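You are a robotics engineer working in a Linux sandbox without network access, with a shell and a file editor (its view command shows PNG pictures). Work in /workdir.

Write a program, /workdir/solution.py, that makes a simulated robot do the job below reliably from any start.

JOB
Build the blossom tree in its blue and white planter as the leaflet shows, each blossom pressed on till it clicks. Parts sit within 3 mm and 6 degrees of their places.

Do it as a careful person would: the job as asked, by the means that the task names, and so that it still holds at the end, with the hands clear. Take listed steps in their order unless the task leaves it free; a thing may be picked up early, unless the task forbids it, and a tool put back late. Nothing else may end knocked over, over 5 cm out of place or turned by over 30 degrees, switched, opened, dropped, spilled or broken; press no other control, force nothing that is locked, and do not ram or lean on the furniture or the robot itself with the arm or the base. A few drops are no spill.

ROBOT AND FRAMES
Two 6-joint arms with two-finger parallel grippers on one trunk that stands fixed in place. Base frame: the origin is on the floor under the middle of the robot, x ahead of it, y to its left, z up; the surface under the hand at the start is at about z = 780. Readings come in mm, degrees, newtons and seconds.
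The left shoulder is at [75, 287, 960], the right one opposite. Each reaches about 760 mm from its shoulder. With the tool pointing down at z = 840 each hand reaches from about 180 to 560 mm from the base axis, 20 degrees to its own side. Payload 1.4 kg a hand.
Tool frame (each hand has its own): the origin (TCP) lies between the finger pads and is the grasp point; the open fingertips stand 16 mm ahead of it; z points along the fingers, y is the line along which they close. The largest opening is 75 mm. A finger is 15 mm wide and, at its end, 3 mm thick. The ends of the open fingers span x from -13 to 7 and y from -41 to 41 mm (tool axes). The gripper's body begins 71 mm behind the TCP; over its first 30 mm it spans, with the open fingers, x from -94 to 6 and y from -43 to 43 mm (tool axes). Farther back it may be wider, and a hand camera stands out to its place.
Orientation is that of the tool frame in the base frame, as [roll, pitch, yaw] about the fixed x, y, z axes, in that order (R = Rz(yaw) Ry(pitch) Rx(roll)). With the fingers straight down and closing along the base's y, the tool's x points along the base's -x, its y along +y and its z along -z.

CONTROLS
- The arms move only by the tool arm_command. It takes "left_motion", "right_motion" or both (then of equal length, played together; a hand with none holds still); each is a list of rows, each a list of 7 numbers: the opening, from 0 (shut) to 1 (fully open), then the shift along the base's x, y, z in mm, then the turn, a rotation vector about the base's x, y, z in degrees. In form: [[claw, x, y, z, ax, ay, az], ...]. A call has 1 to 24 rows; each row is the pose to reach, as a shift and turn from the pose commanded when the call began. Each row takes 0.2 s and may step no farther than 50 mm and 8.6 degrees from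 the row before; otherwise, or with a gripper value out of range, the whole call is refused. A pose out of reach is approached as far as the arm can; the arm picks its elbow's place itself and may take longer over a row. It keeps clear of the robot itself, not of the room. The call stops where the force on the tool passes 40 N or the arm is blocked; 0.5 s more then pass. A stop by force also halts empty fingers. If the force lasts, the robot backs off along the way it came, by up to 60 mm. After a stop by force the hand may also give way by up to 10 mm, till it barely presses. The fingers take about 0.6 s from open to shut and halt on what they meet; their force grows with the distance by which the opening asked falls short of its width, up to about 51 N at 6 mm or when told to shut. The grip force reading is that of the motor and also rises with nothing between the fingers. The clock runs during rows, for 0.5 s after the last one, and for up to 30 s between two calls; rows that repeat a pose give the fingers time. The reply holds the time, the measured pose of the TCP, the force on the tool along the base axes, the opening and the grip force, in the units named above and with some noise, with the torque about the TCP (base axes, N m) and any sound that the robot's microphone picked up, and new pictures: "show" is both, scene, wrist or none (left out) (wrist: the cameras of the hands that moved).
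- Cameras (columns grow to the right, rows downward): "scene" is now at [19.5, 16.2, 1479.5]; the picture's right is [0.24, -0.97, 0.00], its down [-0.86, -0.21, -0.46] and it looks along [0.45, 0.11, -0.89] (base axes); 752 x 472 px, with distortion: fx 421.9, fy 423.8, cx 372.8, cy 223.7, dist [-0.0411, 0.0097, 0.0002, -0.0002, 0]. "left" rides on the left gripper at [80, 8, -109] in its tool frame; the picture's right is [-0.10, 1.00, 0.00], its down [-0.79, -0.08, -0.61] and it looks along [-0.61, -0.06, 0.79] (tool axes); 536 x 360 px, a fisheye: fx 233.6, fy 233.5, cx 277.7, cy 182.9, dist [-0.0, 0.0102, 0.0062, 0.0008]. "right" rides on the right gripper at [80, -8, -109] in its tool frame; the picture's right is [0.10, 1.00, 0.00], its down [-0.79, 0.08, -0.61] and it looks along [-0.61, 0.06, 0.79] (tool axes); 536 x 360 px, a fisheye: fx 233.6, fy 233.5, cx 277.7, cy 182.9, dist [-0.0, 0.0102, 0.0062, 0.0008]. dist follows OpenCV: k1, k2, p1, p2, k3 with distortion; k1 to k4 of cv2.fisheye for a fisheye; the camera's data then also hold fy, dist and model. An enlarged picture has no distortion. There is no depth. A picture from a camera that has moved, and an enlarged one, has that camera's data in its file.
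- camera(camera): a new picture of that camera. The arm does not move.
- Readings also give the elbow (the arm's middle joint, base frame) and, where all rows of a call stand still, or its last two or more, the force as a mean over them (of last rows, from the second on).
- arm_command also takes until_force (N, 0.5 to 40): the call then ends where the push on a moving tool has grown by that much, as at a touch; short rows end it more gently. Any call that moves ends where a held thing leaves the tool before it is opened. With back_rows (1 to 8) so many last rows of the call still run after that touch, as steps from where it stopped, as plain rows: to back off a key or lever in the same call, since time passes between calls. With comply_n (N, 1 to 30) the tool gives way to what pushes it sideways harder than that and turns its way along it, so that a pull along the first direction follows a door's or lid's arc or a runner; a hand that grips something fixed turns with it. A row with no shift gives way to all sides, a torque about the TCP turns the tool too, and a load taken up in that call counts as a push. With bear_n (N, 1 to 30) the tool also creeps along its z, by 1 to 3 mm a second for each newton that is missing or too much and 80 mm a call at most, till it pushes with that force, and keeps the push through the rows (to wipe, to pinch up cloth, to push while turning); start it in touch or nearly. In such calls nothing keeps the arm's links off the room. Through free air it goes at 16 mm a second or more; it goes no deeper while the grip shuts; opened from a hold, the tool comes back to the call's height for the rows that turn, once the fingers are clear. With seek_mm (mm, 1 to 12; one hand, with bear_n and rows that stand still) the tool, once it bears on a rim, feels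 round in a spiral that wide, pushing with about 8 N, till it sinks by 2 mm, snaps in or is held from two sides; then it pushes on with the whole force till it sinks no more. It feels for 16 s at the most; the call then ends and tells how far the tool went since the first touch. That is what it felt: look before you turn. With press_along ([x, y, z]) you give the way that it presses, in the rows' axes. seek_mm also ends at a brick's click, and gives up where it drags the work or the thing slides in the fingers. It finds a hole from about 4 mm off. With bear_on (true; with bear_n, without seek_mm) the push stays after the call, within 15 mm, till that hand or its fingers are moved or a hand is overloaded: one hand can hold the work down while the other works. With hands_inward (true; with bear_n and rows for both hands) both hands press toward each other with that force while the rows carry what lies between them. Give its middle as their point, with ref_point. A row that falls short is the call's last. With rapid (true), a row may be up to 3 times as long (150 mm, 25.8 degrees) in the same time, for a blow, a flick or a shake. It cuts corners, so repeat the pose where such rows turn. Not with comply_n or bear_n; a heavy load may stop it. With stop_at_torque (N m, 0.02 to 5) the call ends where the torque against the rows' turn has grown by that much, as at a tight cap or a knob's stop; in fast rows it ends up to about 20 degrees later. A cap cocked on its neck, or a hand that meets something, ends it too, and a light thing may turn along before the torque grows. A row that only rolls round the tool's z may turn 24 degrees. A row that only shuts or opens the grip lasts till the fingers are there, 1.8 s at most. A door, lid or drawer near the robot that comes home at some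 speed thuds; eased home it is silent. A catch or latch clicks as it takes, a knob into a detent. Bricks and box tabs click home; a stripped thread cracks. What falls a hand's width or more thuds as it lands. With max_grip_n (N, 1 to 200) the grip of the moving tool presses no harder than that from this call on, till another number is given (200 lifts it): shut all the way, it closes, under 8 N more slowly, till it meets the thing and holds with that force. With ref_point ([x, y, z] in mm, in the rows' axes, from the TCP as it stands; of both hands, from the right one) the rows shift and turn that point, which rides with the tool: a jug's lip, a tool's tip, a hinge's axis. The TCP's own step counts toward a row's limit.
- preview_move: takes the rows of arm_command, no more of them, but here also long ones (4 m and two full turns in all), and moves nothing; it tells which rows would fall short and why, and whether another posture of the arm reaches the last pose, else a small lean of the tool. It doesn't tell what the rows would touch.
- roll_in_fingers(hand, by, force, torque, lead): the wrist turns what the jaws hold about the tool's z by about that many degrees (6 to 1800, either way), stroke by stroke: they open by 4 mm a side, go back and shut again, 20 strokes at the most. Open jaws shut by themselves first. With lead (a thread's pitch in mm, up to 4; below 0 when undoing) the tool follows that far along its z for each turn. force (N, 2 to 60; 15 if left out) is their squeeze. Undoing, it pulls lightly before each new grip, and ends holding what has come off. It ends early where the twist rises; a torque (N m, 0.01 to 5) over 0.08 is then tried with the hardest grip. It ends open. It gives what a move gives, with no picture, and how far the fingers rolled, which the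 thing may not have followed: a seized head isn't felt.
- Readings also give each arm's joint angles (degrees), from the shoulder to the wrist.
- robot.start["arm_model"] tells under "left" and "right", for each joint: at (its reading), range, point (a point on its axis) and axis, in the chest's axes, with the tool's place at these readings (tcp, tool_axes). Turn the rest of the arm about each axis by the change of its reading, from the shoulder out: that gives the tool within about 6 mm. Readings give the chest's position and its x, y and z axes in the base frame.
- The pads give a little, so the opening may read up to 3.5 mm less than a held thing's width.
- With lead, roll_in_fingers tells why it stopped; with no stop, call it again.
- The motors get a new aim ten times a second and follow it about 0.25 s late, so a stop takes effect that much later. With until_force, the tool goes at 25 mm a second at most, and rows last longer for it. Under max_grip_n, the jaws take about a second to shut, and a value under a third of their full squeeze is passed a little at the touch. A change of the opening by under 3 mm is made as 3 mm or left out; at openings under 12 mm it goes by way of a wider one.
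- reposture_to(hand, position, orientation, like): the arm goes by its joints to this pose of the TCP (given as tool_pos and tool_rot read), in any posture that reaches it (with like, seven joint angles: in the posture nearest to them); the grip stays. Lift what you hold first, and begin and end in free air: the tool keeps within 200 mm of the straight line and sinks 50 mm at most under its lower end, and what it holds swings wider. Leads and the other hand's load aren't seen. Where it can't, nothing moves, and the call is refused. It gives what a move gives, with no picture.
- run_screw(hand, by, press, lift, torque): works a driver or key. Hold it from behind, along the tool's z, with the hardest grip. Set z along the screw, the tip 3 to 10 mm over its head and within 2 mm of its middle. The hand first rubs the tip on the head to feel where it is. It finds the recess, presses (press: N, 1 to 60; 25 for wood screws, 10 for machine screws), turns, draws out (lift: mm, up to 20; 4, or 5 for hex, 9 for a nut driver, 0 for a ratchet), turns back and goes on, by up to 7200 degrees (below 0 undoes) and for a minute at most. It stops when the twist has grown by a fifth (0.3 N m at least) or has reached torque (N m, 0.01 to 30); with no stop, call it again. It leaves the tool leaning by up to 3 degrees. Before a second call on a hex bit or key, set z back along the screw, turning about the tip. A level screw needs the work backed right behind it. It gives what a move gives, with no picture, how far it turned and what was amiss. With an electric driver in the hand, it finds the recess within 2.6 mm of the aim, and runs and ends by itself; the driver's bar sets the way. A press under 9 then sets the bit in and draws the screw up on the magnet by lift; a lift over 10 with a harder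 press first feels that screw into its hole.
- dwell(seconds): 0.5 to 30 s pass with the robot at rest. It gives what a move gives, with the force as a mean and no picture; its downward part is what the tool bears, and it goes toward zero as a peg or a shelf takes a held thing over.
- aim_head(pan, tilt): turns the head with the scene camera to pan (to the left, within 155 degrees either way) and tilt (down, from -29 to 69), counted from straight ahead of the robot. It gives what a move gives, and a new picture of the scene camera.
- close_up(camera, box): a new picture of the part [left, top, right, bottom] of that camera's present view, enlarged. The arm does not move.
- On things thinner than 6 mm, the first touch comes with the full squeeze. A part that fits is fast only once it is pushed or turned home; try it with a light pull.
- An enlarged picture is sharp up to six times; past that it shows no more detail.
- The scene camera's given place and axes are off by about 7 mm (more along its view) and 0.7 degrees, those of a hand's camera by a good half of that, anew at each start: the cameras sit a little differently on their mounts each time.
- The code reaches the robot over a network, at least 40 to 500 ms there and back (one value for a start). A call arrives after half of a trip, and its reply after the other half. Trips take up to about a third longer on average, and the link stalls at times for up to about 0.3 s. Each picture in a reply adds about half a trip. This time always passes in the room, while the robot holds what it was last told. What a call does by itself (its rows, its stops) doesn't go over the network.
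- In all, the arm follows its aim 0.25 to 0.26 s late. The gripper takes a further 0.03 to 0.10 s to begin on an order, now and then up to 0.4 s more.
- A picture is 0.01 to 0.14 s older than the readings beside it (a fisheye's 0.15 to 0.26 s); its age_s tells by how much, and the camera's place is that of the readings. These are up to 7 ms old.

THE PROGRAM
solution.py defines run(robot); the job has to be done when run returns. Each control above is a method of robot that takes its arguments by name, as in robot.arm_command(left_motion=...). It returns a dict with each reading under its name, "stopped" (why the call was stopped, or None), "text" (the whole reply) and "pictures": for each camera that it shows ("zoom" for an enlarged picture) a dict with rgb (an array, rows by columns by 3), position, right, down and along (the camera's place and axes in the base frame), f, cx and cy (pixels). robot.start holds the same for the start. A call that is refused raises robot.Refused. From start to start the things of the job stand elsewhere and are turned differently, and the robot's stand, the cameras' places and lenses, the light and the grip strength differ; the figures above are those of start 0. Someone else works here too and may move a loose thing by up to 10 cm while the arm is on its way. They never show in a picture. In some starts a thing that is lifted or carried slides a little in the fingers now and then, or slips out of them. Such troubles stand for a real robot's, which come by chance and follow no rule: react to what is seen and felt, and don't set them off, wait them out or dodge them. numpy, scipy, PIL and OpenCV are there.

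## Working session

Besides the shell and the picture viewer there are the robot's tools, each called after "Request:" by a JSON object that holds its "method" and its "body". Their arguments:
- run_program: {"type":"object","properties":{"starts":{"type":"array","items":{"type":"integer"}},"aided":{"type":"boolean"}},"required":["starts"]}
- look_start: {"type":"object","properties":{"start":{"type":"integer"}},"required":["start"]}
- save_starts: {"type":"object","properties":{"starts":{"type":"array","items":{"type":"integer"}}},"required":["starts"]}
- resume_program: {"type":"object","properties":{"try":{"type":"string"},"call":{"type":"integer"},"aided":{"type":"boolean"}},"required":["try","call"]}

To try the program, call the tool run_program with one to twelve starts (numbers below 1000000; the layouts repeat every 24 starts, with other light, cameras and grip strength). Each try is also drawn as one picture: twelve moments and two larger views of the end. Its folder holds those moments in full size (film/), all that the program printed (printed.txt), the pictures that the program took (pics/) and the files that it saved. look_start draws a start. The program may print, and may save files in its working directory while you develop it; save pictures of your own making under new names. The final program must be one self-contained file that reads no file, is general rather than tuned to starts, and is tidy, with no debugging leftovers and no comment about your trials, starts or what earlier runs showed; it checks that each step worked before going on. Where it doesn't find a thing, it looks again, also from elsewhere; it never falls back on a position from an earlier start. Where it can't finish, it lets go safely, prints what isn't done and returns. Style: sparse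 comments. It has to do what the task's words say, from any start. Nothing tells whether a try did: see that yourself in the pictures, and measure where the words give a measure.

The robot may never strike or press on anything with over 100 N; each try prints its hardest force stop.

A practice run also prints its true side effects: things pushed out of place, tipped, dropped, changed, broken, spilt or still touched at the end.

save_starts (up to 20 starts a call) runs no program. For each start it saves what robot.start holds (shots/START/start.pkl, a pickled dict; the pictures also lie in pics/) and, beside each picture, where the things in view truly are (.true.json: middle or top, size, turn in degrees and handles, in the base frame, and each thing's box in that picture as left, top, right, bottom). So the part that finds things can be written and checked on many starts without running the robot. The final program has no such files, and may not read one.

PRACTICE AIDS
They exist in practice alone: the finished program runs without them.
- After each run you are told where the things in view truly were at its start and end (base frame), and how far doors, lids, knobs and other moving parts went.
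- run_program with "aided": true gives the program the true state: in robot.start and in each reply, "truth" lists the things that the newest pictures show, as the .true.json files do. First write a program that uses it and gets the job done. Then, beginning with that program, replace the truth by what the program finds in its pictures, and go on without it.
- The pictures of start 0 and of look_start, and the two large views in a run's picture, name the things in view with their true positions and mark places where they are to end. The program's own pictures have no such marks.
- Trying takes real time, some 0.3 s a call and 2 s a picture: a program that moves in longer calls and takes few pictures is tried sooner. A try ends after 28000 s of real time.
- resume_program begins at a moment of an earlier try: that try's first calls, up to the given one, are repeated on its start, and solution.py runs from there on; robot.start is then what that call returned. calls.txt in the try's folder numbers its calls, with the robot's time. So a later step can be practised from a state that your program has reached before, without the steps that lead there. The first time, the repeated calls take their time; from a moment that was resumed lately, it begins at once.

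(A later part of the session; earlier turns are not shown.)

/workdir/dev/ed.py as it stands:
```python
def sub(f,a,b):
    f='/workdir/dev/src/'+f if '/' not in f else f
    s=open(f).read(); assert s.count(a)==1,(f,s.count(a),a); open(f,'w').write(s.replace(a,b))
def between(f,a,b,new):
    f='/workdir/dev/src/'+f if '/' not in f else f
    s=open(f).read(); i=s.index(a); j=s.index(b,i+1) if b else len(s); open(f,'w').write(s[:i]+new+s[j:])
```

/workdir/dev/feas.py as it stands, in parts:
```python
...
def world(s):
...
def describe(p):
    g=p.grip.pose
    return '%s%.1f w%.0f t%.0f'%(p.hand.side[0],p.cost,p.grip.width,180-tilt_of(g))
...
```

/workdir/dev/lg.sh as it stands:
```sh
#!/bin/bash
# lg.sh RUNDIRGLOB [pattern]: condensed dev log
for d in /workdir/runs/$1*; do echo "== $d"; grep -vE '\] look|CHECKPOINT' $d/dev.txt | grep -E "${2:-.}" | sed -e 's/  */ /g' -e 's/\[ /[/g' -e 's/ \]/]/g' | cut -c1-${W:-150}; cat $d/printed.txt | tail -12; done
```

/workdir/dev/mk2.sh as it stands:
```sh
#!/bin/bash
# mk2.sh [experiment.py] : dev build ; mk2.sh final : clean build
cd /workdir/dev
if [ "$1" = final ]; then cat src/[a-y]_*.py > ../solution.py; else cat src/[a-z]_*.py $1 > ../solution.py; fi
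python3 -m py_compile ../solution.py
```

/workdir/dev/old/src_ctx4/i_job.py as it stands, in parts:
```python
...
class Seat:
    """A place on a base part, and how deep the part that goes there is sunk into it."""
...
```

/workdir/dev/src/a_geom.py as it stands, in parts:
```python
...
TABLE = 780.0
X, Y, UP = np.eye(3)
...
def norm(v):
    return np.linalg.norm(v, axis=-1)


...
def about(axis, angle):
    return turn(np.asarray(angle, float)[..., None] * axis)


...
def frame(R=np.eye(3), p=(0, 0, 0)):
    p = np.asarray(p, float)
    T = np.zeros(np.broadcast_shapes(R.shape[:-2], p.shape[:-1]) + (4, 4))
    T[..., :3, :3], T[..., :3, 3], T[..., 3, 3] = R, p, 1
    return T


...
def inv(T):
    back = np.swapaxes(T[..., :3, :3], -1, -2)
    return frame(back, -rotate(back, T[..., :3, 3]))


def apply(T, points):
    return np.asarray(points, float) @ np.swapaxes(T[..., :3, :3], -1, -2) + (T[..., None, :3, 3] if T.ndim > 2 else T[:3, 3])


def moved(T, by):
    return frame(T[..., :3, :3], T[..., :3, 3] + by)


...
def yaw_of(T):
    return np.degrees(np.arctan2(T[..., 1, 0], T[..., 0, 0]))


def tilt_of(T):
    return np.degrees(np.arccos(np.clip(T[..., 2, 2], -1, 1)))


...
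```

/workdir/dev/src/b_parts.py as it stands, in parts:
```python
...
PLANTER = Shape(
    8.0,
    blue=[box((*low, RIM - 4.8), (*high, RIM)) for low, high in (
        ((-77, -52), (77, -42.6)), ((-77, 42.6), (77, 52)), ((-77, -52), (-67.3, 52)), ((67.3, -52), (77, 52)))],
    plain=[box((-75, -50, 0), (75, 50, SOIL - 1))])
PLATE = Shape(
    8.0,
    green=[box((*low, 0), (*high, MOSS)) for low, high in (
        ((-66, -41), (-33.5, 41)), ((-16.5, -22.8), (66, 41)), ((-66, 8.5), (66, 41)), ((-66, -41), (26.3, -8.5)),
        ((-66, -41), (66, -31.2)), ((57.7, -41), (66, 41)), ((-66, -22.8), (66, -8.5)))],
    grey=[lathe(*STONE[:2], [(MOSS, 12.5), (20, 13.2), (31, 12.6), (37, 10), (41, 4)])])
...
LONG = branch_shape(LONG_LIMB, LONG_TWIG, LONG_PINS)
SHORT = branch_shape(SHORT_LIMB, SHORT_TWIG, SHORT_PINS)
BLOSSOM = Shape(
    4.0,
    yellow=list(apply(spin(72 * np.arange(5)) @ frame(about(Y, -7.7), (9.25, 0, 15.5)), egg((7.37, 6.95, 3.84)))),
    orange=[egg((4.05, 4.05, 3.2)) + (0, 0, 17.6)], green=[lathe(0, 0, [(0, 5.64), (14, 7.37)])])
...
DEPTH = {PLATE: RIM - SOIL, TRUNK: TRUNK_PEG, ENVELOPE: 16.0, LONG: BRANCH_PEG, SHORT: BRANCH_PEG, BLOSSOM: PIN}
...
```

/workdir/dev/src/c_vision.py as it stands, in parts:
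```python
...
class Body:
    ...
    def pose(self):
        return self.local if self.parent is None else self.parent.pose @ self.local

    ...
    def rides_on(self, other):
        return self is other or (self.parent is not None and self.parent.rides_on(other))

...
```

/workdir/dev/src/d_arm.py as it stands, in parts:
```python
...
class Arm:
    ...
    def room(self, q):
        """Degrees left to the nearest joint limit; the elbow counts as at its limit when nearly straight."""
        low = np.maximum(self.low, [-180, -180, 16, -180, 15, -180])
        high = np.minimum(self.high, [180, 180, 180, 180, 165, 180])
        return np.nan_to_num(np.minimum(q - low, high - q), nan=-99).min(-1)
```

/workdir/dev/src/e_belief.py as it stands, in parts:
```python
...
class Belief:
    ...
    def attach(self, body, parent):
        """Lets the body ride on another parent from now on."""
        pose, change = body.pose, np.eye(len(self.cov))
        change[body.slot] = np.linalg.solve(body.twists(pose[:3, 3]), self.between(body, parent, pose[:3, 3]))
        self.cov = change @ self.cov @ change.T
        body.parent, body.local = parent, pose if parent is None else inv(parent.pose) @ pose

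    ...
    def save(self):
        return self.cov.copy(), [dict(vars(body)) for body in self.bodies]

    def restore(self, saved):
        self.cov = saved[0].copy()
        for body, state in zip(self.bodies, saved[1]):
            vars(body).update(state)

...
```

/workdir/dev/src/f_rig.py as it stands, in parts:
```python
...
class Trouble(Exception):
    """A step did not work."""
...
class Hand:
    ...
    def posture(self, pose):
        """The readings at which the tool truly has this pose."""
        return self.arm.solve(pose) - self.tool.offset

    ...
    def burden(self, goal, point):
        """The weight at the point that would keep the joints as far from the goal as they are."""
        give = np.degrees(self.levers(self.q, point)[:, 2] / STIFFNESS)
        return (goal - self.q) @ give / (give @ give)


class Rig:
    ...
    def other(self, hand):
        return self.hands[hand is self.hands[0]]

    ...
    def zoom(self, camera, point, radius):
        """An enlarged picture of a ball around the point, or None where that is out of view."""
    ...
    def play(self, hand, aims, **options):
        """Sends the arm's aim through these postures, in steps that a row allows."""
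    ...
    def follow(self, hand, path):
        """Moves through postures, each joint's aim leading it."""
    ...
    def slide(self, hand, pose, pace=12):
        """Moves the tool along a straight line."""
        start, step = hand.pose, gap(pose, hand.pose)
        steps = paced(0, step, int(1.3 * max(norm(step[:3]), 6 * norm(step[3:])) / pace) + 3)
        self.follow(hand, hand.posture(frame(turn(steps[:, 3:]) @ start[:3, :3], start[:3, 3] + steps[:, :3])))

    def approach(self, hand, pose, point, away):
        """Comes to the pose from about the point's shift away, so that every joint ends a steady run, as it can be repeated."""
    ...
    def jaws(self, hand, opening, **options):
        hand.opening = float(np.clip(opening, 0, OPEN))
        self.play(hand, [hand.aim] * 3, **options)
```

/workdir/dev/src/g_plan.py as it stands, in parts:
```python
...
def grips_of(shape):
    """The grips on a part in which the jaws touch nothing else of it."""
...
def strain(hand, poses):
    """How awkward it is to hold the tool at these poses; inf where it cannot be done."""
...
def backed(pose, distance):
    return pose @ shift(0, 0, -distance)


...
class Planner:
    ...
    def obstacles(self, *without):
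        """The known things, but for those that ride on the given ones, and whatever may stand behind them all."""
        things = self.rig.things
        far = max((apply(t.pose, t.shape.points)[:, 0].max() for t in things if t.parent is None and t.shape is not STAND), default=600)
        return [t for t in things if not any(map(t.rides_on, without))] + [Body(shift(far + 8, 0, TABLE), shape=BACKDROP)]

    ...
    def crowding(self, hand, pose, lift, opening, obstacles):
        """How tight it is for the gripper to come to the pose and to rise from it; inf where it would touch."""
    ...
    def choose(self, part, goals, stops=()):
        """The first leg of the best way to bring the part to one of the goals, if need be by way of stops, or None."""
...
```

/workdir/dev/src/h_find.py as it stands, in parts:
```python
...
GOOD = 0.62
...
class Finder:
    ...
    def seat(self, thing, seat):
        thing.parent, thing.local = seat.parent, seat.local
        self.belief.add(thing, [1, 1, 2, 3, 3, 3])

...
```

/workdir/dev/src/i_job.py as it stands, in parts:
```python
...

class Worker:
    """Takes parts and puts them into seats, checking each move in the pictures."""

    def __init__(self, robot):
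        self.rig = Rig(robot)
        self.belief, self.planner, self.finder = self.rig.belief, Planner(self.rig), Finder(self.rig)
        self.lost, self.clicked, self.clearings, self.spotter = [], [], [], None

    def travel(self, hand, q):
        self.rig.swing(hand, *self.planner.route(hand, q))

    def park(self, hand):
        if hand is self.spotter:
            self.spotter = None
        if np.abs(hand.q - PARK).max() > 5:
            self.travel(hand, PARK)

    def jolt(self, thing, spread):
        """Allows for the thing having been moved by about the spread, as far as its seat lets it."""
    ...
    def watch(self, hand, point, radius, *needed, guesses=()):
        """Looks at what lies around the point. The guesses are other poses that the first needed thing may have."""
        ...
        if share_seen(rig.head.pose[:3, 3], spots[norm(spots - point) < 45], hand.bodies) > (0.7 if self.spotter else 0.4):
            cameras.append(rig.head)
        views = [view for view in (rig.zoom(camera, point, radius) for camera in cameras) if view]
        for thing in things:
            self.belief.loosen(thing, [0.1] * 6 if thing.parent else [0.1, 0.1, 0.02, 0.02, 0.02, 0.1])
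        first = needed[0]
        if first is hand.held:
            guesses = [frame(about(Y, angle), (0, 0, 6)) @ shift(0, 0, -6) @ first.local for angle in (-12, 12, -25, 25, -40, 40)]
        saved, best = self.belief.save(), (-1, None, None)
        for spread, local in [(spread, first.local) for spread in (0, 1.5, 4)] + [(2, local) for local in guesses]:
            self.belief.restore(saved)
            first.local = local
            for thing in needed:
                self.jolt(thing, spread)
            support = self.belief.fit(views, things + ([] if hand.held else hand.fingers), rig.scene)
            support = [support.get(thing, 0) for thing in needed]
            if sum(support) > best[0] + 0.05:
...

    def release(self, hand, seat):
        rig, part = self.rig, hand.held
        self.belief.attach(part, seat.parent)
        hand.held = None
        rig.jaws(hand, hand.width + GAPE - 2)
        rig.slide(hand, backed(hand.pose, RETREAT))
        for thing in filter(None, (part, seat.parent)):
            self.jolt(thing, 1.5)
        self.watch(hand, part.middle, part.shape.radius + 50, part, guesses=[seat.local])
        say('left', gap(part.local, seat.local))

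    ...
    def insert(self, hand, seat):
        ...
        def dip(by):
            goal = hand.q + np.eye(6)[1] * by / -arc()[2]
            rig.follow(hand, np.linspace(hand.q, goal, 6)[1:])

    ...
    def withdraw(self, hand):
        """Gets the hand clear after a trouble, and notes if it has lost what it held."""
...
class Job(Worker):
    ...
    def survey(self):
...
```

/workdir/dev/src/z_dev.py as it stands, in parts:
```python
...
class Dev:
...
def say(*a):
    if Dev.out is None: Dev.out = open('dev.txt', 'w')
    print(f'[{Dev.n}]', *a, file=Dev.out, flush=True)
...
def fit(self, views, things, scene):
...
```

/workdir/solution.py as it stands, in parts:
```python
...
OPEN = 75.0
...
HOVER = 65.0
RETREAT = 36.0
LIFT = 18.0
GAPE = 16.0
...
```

```bash
cd /workdir/dev; cat > y6.py <<'E'
from feas import *
import collections
for sh in (LONG,SHORT):
    G=grips_of(sh); C=collections.defaultdict(list)
    for g in G: C[round(g.width,1)].append(g)
    for w,gs in C.items(): print(w,len(gs),np.percentile([g.cost for g in gs],[0,50]))
    for g in C[14.5]:
        if g.pose[0,1]>1e-6 or (abs(g.pose[0,1])<1e-6 and g.pose[1,1]>0): continue
        print('(%d,%d,%.1f)'%(np.degrees(np.arctan2(g.pose[1,1],g.pose[0,1])),np.degrees(np.arcsin(g.pose[2,0])),g.cost),end=' ')
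    print()
for s in (0,1,7):
  job=world(s)
  for step in job.steps[:5]:
    part,p=job.choose(step)
    if part.shape in (LONG,SHORT):
        print(s,part.name,describe(p),apply(p.grip.pose,(0,0,8)),p.grip.cost)
        others=job.planner.obstacles(part); h=job.rig.hands[0]; R=[]
        for g in grips_of(part.shape):
            if g.width!=14.5: continue
            a,b=part.pose@g.pose,step.goals[0].pose@g.pose
            R.append((float(strain(h,a)),float(strain(h,b)),job.planner.crowding(h,a,33,30.5,others),job.planner.crowding(h,b,33,30.5,others),g.cost,180-tilt_of(g.pose)))
        R=np.array(R); print(np.isfinite(R).sum(0), R[np.argsort(np.minimum(R[:,:5],9).sum(1))[:3]])
    part.parent,part.local=p.seat.parent,p.seat.local
E
python3 y6.py
```

```text
14.5 53 [0. 0.]
10.4 319 [1.5 1.5]
11.5 59 [0.4  0.64]
9.5 168 [1. 1.]
8.8 163 [1.2 1.2]
(-120,-70,0.2) (-120,-60,0.5) (-120,-50,0.8) (-120,-40,0.6) (-105,-70,0.8) (-105,-60,0.8) (-105,-50,0.8) (-105,-40,0.2) (-90,-70,0.8) (-90,-59,0.7) (-90,-50,0.2) (-90,-40,0.0) (-90,-29,0.0) (104,-10,0.0) (104,0,0.0) (104,10,0.0) (104,20,0.0) (104,30,0.0) (104,39,0.0) (104,50,0.0) (104,59,0.0) (104,70,0.0) (120,30,0.0) (120,49,0.0) 
14.5 2 [0.29 0.29]
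10.4 308 [0.6 1.5]
8.9 346 [0.9 0.9]
7.3 200 [0.9 0.9]

0 long branch l1.7 w10 t20 [-25.43 -22.15  46.76] 1.5
[35 14  9  6 53 53] [[ 1.8   1.15  1.17  1.22  0.   10.  ]
 [  inf  0.28  1.31  0.42  0.   10.  ]
 [ 0.91  0.55  1.26   inf  0.    0.  ]]
0 short branch l1.8 w10 t20 [  6.63 -33.77  32.56] 1.5
[0 1 0 0 2 2] [[  inf  3.06   inf   inf  0.29 70.  ]
 [  inf   inf   inf   inf  0.29 70.  ]]
1 long branch l1.8 w9 t31 [-44.32   4.34  20.6 ] 1.2
[42  0  9  0 53 53] [[ 1.67   inf   inf   nan  0.   60.  ]
 [  inf   inf   inf   nan  0.   20.  ]
 [ 2.13   inf   inf   nan  0.   30.  ]]
1 short branch l2.7 w9 t34 [27.91  4.98 20.36] 0.9
[0 0 0 0 2 2] [[  inf   inf   inf   nan  0.29 70.  ]
 [  inf   inf   inf   nan  0.29 70.  ]]
7 long branch l1.8 w10 t46 [-37.18   3.58  21.67] 1.0
[35  0  9  0 53 53] [[ 1.74   inf   inf   nan  0.   60.  ]
 [ 0.88   inf   inf   nan  0.   20.  ]
 [ 1.09   inf   inf   nan  0.   30.  ]]
7 short branch l2.6 w10 t40 [  7.64 -34.3   31.78] 1.5
[0 0 0 0 2 2] [[  inf   inf   inf   nan  0.29 70.  ]
 [  inf   inf   inf   nan  0.29 70.  ]]
```

```bash
cd /workdir/dev; python3 - <<'E'
from ed import *
f='i_job.py'
between(f,"        self.lost, self.clicked, self.clearings, self.spotter","\n    def travel(","""        self.lost, self.clicked, self.clearings = [], [], []
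        self.spotter = self.aimed = None

    def miss(self, *things):
        self.lost += [thing for thing in things if thing not in self.lost]
""")
between(f,"        saved, best = self.belief.save(), (-1, None, None)","\n    def release(",'''        saved, best = self.belief.save(), (-9, None, None)
        for spread, penalty, local in [(0, 0, first.local), (1.5, 0.05, first.local), (4, 0.1, first.local)] + [(2, 0.15, g) for g in guesses]:
            if best[1] and (min(best[1]) > (0.85 if spread < 2 else 0.75) or (spread == 2 and best[1][0] > 0.75)):
                break
            self.belief.restore(saved)
            first.local = local
            for thing in needed:
                self.jolt(thing, spread)
            support = self.belief.fit(views, things + ([] if hand.held else hand.fingers), rig.scene)
            support = [max((value for other, value in support.items() if other is thing
                            or (thing.shape is PLANTER and other.rides_on(thing))), default=0) for thing in needed]
            if sum(support) - penalty > best[0]:
                best = sum(support) - penalty, support, self.belief.save()
        self.belief.restore(best[2])
        missing = [thing for thing, support in zip(needed, best[1]) if support < GOOD]
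        if missing:
            self.miss(*missing)
            raise Trouble(f'the {missing[0].name} is not where it was expected')

    def reach(self, plan, base, *needed):
        """Brings the open jaws to the plan's grip on the base, looking twice on the way."""
        rig, hand, part = self.rig, plan.hand, needed[0]

        def grasp(distance=0):
            return backed((centred(base) if base is part else base.pose) @ plan.grip.pose, distance)

        def come(distance):
            rig.approach(hand, grasp(distance), grasp()[:3, 3], -15 * grasp()[:3, 2])
            return apply(inv(grasp(distance)), hand.pose[:3, 3])

        self.park(rig.other(hand))
        self.aimed, hand.opening = (hand, grasp()), min(plan.grip.width + GAPE, OPEN)
        self.travel(hand, hand.posture(grasp(HOVER if hand.arm.room(hand.posture(grasp(HOVER))) > 2 else RETREAT)))
        self.watch(hand, part.middle, part.shape.radius + 50, *needed)
        come(24)
        self.watch(hand, part.middle, part.shape.radius + 30, *needed)
        for attempt in range(8):
            miss = come(0)
            say('grasp err', miss)
            if norm(miss * (1, 1, 0.6)) < 1.3 + 0.2 * attempt:
                return
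        raise Trouble(f'the {hand.side} hand does not get to the {part.name}')

    def grip(self, part, plan, force=30):
        rig, hand = self.rig, plan.hand
        self.reach(plan, part, part)
        rig.jaws(hand, 0, max_grip_n=force)
        say('width', hand.width, plan.grip.width)
        if not max(plan.grip.width - 5.5, 1) < hand.width < plan.grip.width + 4.5:
            self.jolt(part, 3)
            raise Trouble(f'the {hand.side} hand missed the {part.name}')
        self.belief.attach(part, hand.tool)
        hand.held = part
        self.jolt(part, 1.5)

    def take(self, part, plan):
        """Grips and lifts the part. Where its peg binds and the base comes along, it is put back."""
        rig, hand, source = self.rig, plan.hand, Seat(part.parent, part.local)
        self.grip(part, plan)
        self.watch(hand, part.middle, part.shape.radius + 25, part)
        if source.parent is None and part.shape in (PLATE, BLOSSOM) and part.pose[2, 3] < TABLE + 4:
            self.clearings += [apply(part.pose, (x, 0, 0))[:2] for x in ((0, -50, 50) if part.shape is PLATE else (0,))]
        low, high = hand.pose, moved(hand.pose, (DEPTH[part.shape] + LIFT) * UP)
        rig.slide(hand, high, pace=6)
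        say('lifted', hand.force, hand.width, 'burden %.1f' % hand.burden(hand.posture(high), part.pose[:3, 3]))
        if source.parent and hand.burden(hand.posture(high), part.pose[:3, 3]) > 2.3:
            rig.slide(hand, low, pace=4)
            if hand.pose[2, 3] < low[2, 3] + 6:
                self.jolt(source.parent, 4)
                self.release(hand, source)
                raise Trouble(f'the {part.name} binds')
            rig.slide(hand, high, pace=6)
        self.jolt(part, 1)
        self.watch(hand, part.middle, part.shape.radius + 25, part)
''')
sub(f,"class Worker:\n",'''def centred(part):
    """The part's pose if it stood straight in its seat, in the middle of its play."""
    if part.parent is None:
        return part.pose
    pivot = (part.shape.low[2] + DEPTH[part.shape] / 2) * UP
    return part.parent.pose @ frame(about(UP, yaw_of(part.local)), apply(part.local, pivot) - pivot)


class Worker:
''')
sub(f,"rig.follow(hand, np.linspace(hand.q, goal, 6)[1:])","rig.follow(hand, np.linspace(hand.q, goal, 6)[1:])")
E
cat > x7.py <<'E'
def tru(name):
    T = Dev.truth['things'] if isinstance(Dev.truth, dict) else Dev.truth
    t = [t for t in T if t['name'] == name]
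    return np.r_[t[0]['centre'], t[0]['yaw'], t[0]['tilt']] if t else np.full(5, np.nan)
def main(robot):
    job = Job(robot); job.survey(); rig = job.rig; hand = rig.hands[0]
    global centred, grips_of
    c0, g0 = centred, grips_of
    for part in job.racked[2:]:
        allg = g0(part.shape)
        for w in ((8.8, 9.5, 10.4) if part.shape is LONG else (8.9, 10.4, 7.3)):
            G = [g for g in allg if round(g.width, 1) == w and (w != 10.4 or g.cost >= 1.5)]
            grips_of = lambda s: G
            plan = job.planner.choose(part, [Seat(None, part.pose)])
            grips_of = g0
            if plan is None or plan.hand is not hand: say('no plan', w); continue
            for force, cen in ((30, 0), (30, 1), (10, 1), (4, 1), (30, 0), (30, 1), (10, 1), (4, 1)):
                centred = c0 if cen else lambda p: p.pose
                try:
                    source = Seat(part.parent, part.local)
                    job.grip(part, plan, force)
                    a, r = tru(part.name), tru('branch rack')
                    low, high = hand.pose, moved(hand.pose, 11 * UP)
                    rig.slide(hand, high, pace=3)
                    b = hand.burden(hand.posture(high), part.pose[:3, 3]); e = hand.pose[:3, 3] - high[:3, 3]
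                    rig.zoom(hand.camera, part.middle, 120)
                    say('TRIAL', part.name, w, 'F', force, 'cen', cen, 'burden %.1f' % b, e.round(0), tru(part.name) - a, tru('branch rack') - r)
                    rig.slide(hand, moved(low, -UP), pace=3)
                    job.jolt(job.rack, 2)
                    job.release(hand, source)
                except Trouble as t:
                    say('TROUBLE', t); job.attempt(lambda: job.withdraw(hand))
                    if part.parent is not job.rack: return
E
./mk2.sh x7.py
```

```text
(no output)
```

Request:
{"method": "run_program", "body": {"starts": [1], "aided": true}}

```text
start 1: the program ran to its end; ended at 1463 s after 752 calls; force stops 0; side effects: none; picture: runs/029_start1/film.png
truly, at the start (base frame, mm): planter middle [525.0, 1.0, 806.0], turned -96.0 degrees; moss plate middle [379.0, 59.0, 801.0], turned -73.0 degrees; tree trunk middle [499.0, 330.0, 878.0], turned -102.0 degrees; lucky envelope middle [477.0, 221.0, 846.0], turned -102.0 degrees; long branch middle [404.0, 406.0, 837.0], turned -102.0 degrees; short branch middle [373.0, 284.0, 831.0], turned -102.0 degrees; blossom middle [386.0, -87.0, 790.0], turned 91.0 degrees; blossom middle [406.0, -296.0, 798.0], turned 59.0 degrees; blossom middle [332.0, -315.0, 790.0], turned -179.0 degrees; blossom middle [495.0, -147.0, 790.0], turned 35.0 degrees; blossom middle [361.0, -141.0, 790.0], turned 99.0 degrees; blossom middle [513.0, -257.0, 798.0], turned 177.0 degrees; branch rack middle [443.0, 330.0, 804.0], turned -102.0 degrees; blossom board middle [461.0, -251.0, 786.0], turned -90.0 degrees; parcel middle [645.0, 60.0, 805.0], turned -90.0 degrees; parcel middle [645.0, -80.0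, 810.0], turned -90.0 degrees
truly, at the end (base frame, mm): planter middle [525.0, 1.0, 806.0], turned -96.0 degrees; moss plate middle [379.0, 59.0, 801.0], turned -73.0 degrees; tree trunk middle [501.0, 333.0, 878.0], turned -104.0 degrees; lucky envelope middle [474.0, 225.0, 846.0], turned -104.0 degrees; long branch middle [409.0, 413.0, 837.0], turned -104.0 degrees; short branch middle [373.0, 293.0, 831.0], turned -104.0 degrees; blossom middle [386.0, -87.0, 790.0], turned 91.0 degrees; blossom middle [406.0, -296.0, 798.0], turned 59.0 degrees; blossom middle [332.0, -315.0, 790.0], turned -179.0 degrees; blossom middle [495.0, -147.0, 790.0], turned 35.0 degrees; blossom middle [361.0, -141.0, 790.0], turned 99.0 degrees; blossom middle [513.0, -257.0, 798.0], turned 177.0 degrees; branch rack middle [445.0, 335.0, 804.0], turned -104.0 degrees; ink pad middle [480.0, 560.0, 788.0], turned -90.0 degrees; thank-you card middle [360.0, 600.0, 780.0], turned -90.0 degrees; blossom tree leaflet middle [456.0, -560.0, 913.0], turned -89.0 degrees
```

```bash
cd /workdir/dev; ./lg.sh 029 'TRIAL|TROUB|no plan|FOUND'
```

```text
== /workdir/runs/029_start1
[28] TRIAL long branch 8.8 F 30 cen 0 burden 0.7 [-0. 1. -2.] [-1. 2. 9. 0. 0.] [-1. 1. 0. 0. 0.]
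[43] TRIAL long branch 8.8 F 30 cen 1 burden -0.1 [-0. 1. -1.] [0. 0. 9. 0. -1.] [0. 0. 0. 0. 0.]
[58] TRIAL long branch 8.8 F 10 cen 1 burden 0.1 [-1. 1. -2.] [0. 0. 8. 1. 0.] [0. 0. 0. 0. 0.]
[73] TRIAL long branch 8.8 F 4 cen 1 burden -0.1 [0. -0. -1.] [0. -1. 10. 0. 0.] [0. 0. 0. 0. 0.]
[88] TRIAL long branch 8.8 F 30 cen 0 burden -0.0 [-1. 0. -1.] [-1. 0. 9. -1. -1.] [0. 0. 0. 0. 0.]
[103] TRIAL long branch 8.8 F 30 cen 1 burden 0.1 [-0. 0. -2.] [0. 0. 9. 0. 0.] [0. 0. 0. 0. 0.]
[118] TRIAL long branch 8.8 F 10 cen 1 burden -0.1 [0. -1. -1.] [0. 0. 10. 0. 0.] [0. 0. 0. 0. 0.]
[134] TRIAL long branch 8.8 F 4 cen 1 burden 0.0 [-0. -0. -1.] [-1. 0. 9. 1. 0.] [0. 0. 0. 0. 0.]
[149] TRIAL long branch 9.5 F 30 cen 0 burden 1.6 [0. 1. -8.] [1. 2. 2. 0. 0.] [0. 1. 1. 0. 0.]
[164] TRIAL long branch 9.5 F 30 cen 1 burden 0.2 [1. 0. -2.] [1. 0. 9. 0. 1.] [0. 0. 0. -1. 0.]
[179] TRIAL long branch 9.5 F 10 cen 1 burden 1.6 [-0. 1. -8.] [0. 1. 3. 0. 0.] [0. 2. 0. 0. 0.]
[194] TRIAL long branch 9.5 F 4 cen 1 burden 0.2 [1. 1. -1.] [0. 0. 9. 0. 0.] [0. 0. 0. 0. 0.]
[209] TRIAL long branch 9.5 F 30 cen 0 burden 1.9 [2. 2. -8.] [2. 2. 3. 0. 1.] [1. 2. 1. -1. 1.]
[224] TRIAL long branch 9.5 F 30 cen 1 burden 1.4 [1. 1. -7.] [2. 2. 4. 0. 0.] [0. 2. 0. -1. 0.]
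[244] TRIAL long branch 9.5 F 10 cen 1 burden 0.5 [0. -0. -3.] [0. 1. 8. 0. 0.] [0. 0. 0. 0. 0.]
[259] TRIAL long branch 9.5 F 4 cen 1 burden -0.0 [1. -0. -1.] [1. 0. 9. 0. 0.] [0. 1. 0. 0. 0.]
[274] TRIAL long branch 10.4 F 30 cen 0 burden 0.1 [0. 0. -1.] [0. 0. 10. 0. 0.] [0. 0. 0. 0. 0.]
[291] TRIAL long branch 10.4 F 30 cen 1 burden -0.1 [0. 1. -1.] [0. 1. 10. 0. 0.] [0. 0. 0. 0. 0.]
[307] TRIAL long branch 10.4 F 10 cen 1 burden -0.1 [-0. -0. -1.] [0. 0. 11. 0. 0.] [0. 0. 0. 0. 0.]
[322] TRIAL long branch 10.4 F 4 cen 1 burden -0.1 [-0. 0. -1.] [0. 0. 10. 0. 0.] [0. 0. 0. 0. 0.]
[337] TRIAL long branch 10.4 F 30 cen 0 burden 0.0 [1. 0. 0.] [0. 0. 11. 0. 0.] [0. 0. 0. 0. 0.]
[352] TRIAL long branch 10.4 F 30 cen 1 burden -0.2 [0. 1. 1.] [0. 0. 12. 0. 0.] [0. 0. 0. 0. 0.]
[367] TRIAL long branch 10.4 F 10 cen 1 burden -0.1 [-0. -0. -0.] [0. 0. 11. 0. 0.] [0. 0. 0. 0. 0.]
[382] TRIAL long branch 10.4 F 4 cen 1 burden -0.2 [-0. 0. 0.] [0. 0. 11. 0. 0.] [0. 0. 0. 0. 0.]
[398] TRIAL short branch 8.9 F 30 cen 0 burden 2.4 [-0. 2. -8.] [0. 0. 1. 0. 0.] [0. -1. 0. 1. 0.]
[414] TRIAL short branch 8.9 F 30 cen 1 burden 0.2 [-1. 1. -1.] [-1. 1. 10. -2. -1.] [0. 0. 0. 0. 0.]
[430] TRIAL short branch 8.9 F 10 cen 1 burden 0.7 [-1. -0. -2.] [0. 1. 9. -1. 0.] [0. 0. 0. 0. 0.]
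[446] TRIAL short branch 8.9 F 4 cen 1 burden 3.1 [-0. 1. -9.] [1. 1. 2. 0. -1.] [0. 0. 0. 0. 0.]
[462] TRIAL short branch 8.9 F 30 cen 0 burden 2.9 [-1. 0. -9.] [0. 0. 2. -1. 0.] [0. -1. 0. 0. 0.]
[477] TRIAL short branch 8.9 F 30 cen 1 burden 3.5 [0. 1. -9.] [0. 1. 1. 0. -1.] [0. 0. 0. 0. 0.]
[492] TRIAL short branch 8.9 F 10 cen 1 burden 2.4 [0. 1. -8.] [1. 1. 2. 0. 1.] [0. -1. 0. 0. 0.]
[507] TRIAL short branch 8.9 F 4 cen 1 burden 0.6 [-1. 1. -2.] [-1. 2. 6. 0. 2.] [0. 0. 0. 0. 0.]
[522] TRIAL short branch 10.4 F 30 cen 0 burden 0.2 [0. -0. -1.] [0. 1. 10. 0. 0.] [0. 0. 0. 0. 0.]
[537] TRIAL short branch 10.4 F 30 cen 1 burden 0.1 [0. -0. -0.] [0. 0. 10. 0. -1.] [0. 0. 0. 0. 0.]
[552] TRIAL short branch 10.4 F 10 cen 1 burden -0.2 [-0. 0. -1.] [0. 0. 10. 0. 0.] [0. 0. 0. 0. 0.]
[567] TRIAL short branch 10.4 F 4 cen 1 burden 0.3 [0. 0. -1.] [0. 0. 10. 0. 0.] [0. 0. 0. 0. 0.]
[582] TRIAL short branch 10.4 F 30 cen 0 burden 0.3 [0. -1. -0.] [-1. 0. 10. 0. 0.] [0. 0. 0. 0. 0.]
[597] TRIAL short branch 10.4 F 30 cen 1 burden 0.1 [0. 0. -1.] [-1. 0. 10. 0. -1.] [0. 0. 0. 0. 0.]
[612] TRIAL short branch 10.4 F 10 cen 1 burden 0.3 [1. 0. -0.] [1. 0. 11. 0. -1.] [0. 0. 0. 0. 0.]
[627] TRIAL short branch 10.4 F 4 cen 1 burden 0.2 [0. 0. -1.] [0. 0. 10. 0. -1.] [0. 0. 0. 0. 0.]
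[642] TRIAL short branch 7.3 F 30 cen 0 burden 0.1 [0. 0. 1.] [0. 0. 11. 0. 0.] [0. 0. 0. 0. 0.]
[657] TRIAL short branch 7.3 F 30 cen 1 burden -0.1 [0. 0. -2.] [0. 0. 9. 0. 0.] [0. 0. 0. 0. 0.]
[672] TRIAL short branch 7.3 F 10 cen 1 burden -0.1 [-0. -0. -1.] [-1. 0. 10. 0. 0.] [0. 0. 0. 0. 0.]
[687] TRIAL short branch 7.3 F 4 cen 1 burden 0.4 [0. 0. -1.] [0. 0. 10. 0. 0.] [0. 0. 0. 0. 0.]
[702] TRIAL short branch 7.3 F 30 cen 0 burden -0.3 [0. 0. -1.] [-1. 0. 10. 0. 0.] [0. 0. 0. 0. 0.]
[717] TRIAL short branch 7.3 F 30 cen 1 burden 0.5 [0. 1. -1.] [0. 0. 10. 0. 0.] [0. 0. 0. 0. 0.]
[732] TRIAL short branch 7.3 F 10 cen 1 burden 0.2 [0. -0. -0.] [0. 0. 11. 0. 0.] [0. 0. 0. 0. 0.]
[747] TRIAL short branch 7.3 F 4 cen 1 burden 0.5 [0. -0. 0.] [-1. 0. 11. 0. 0.] [0. 0. 0. 0. 0.]
```

```bash
cd /workdir/dev; wc -l src/*; cat mk2.sh
```

```text
   188 src/a_geom.py
    85 src/b_parts.py
   244 src/c_vision.py
    67 src/d_arm.py
   147 src/e_belief.py
   235 src/f_rig.py
   301 src/g_plan.py
   191 src/h_find.py
   531 src/i_job.py
   108 src/z_dev.py
  2097 total
#!/bin/bash
# mk2.sh [experiment.py] : dev build ; mk2.sh final : clean build
cd /workdir/dev
if [ "$1" = final ]; then cat src/[a-y]_*.py > ../solution.py; else cat src/[a-z]_*.py $1 > ../solution.py; fi
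python3 -m py_compile ../solution.py
```

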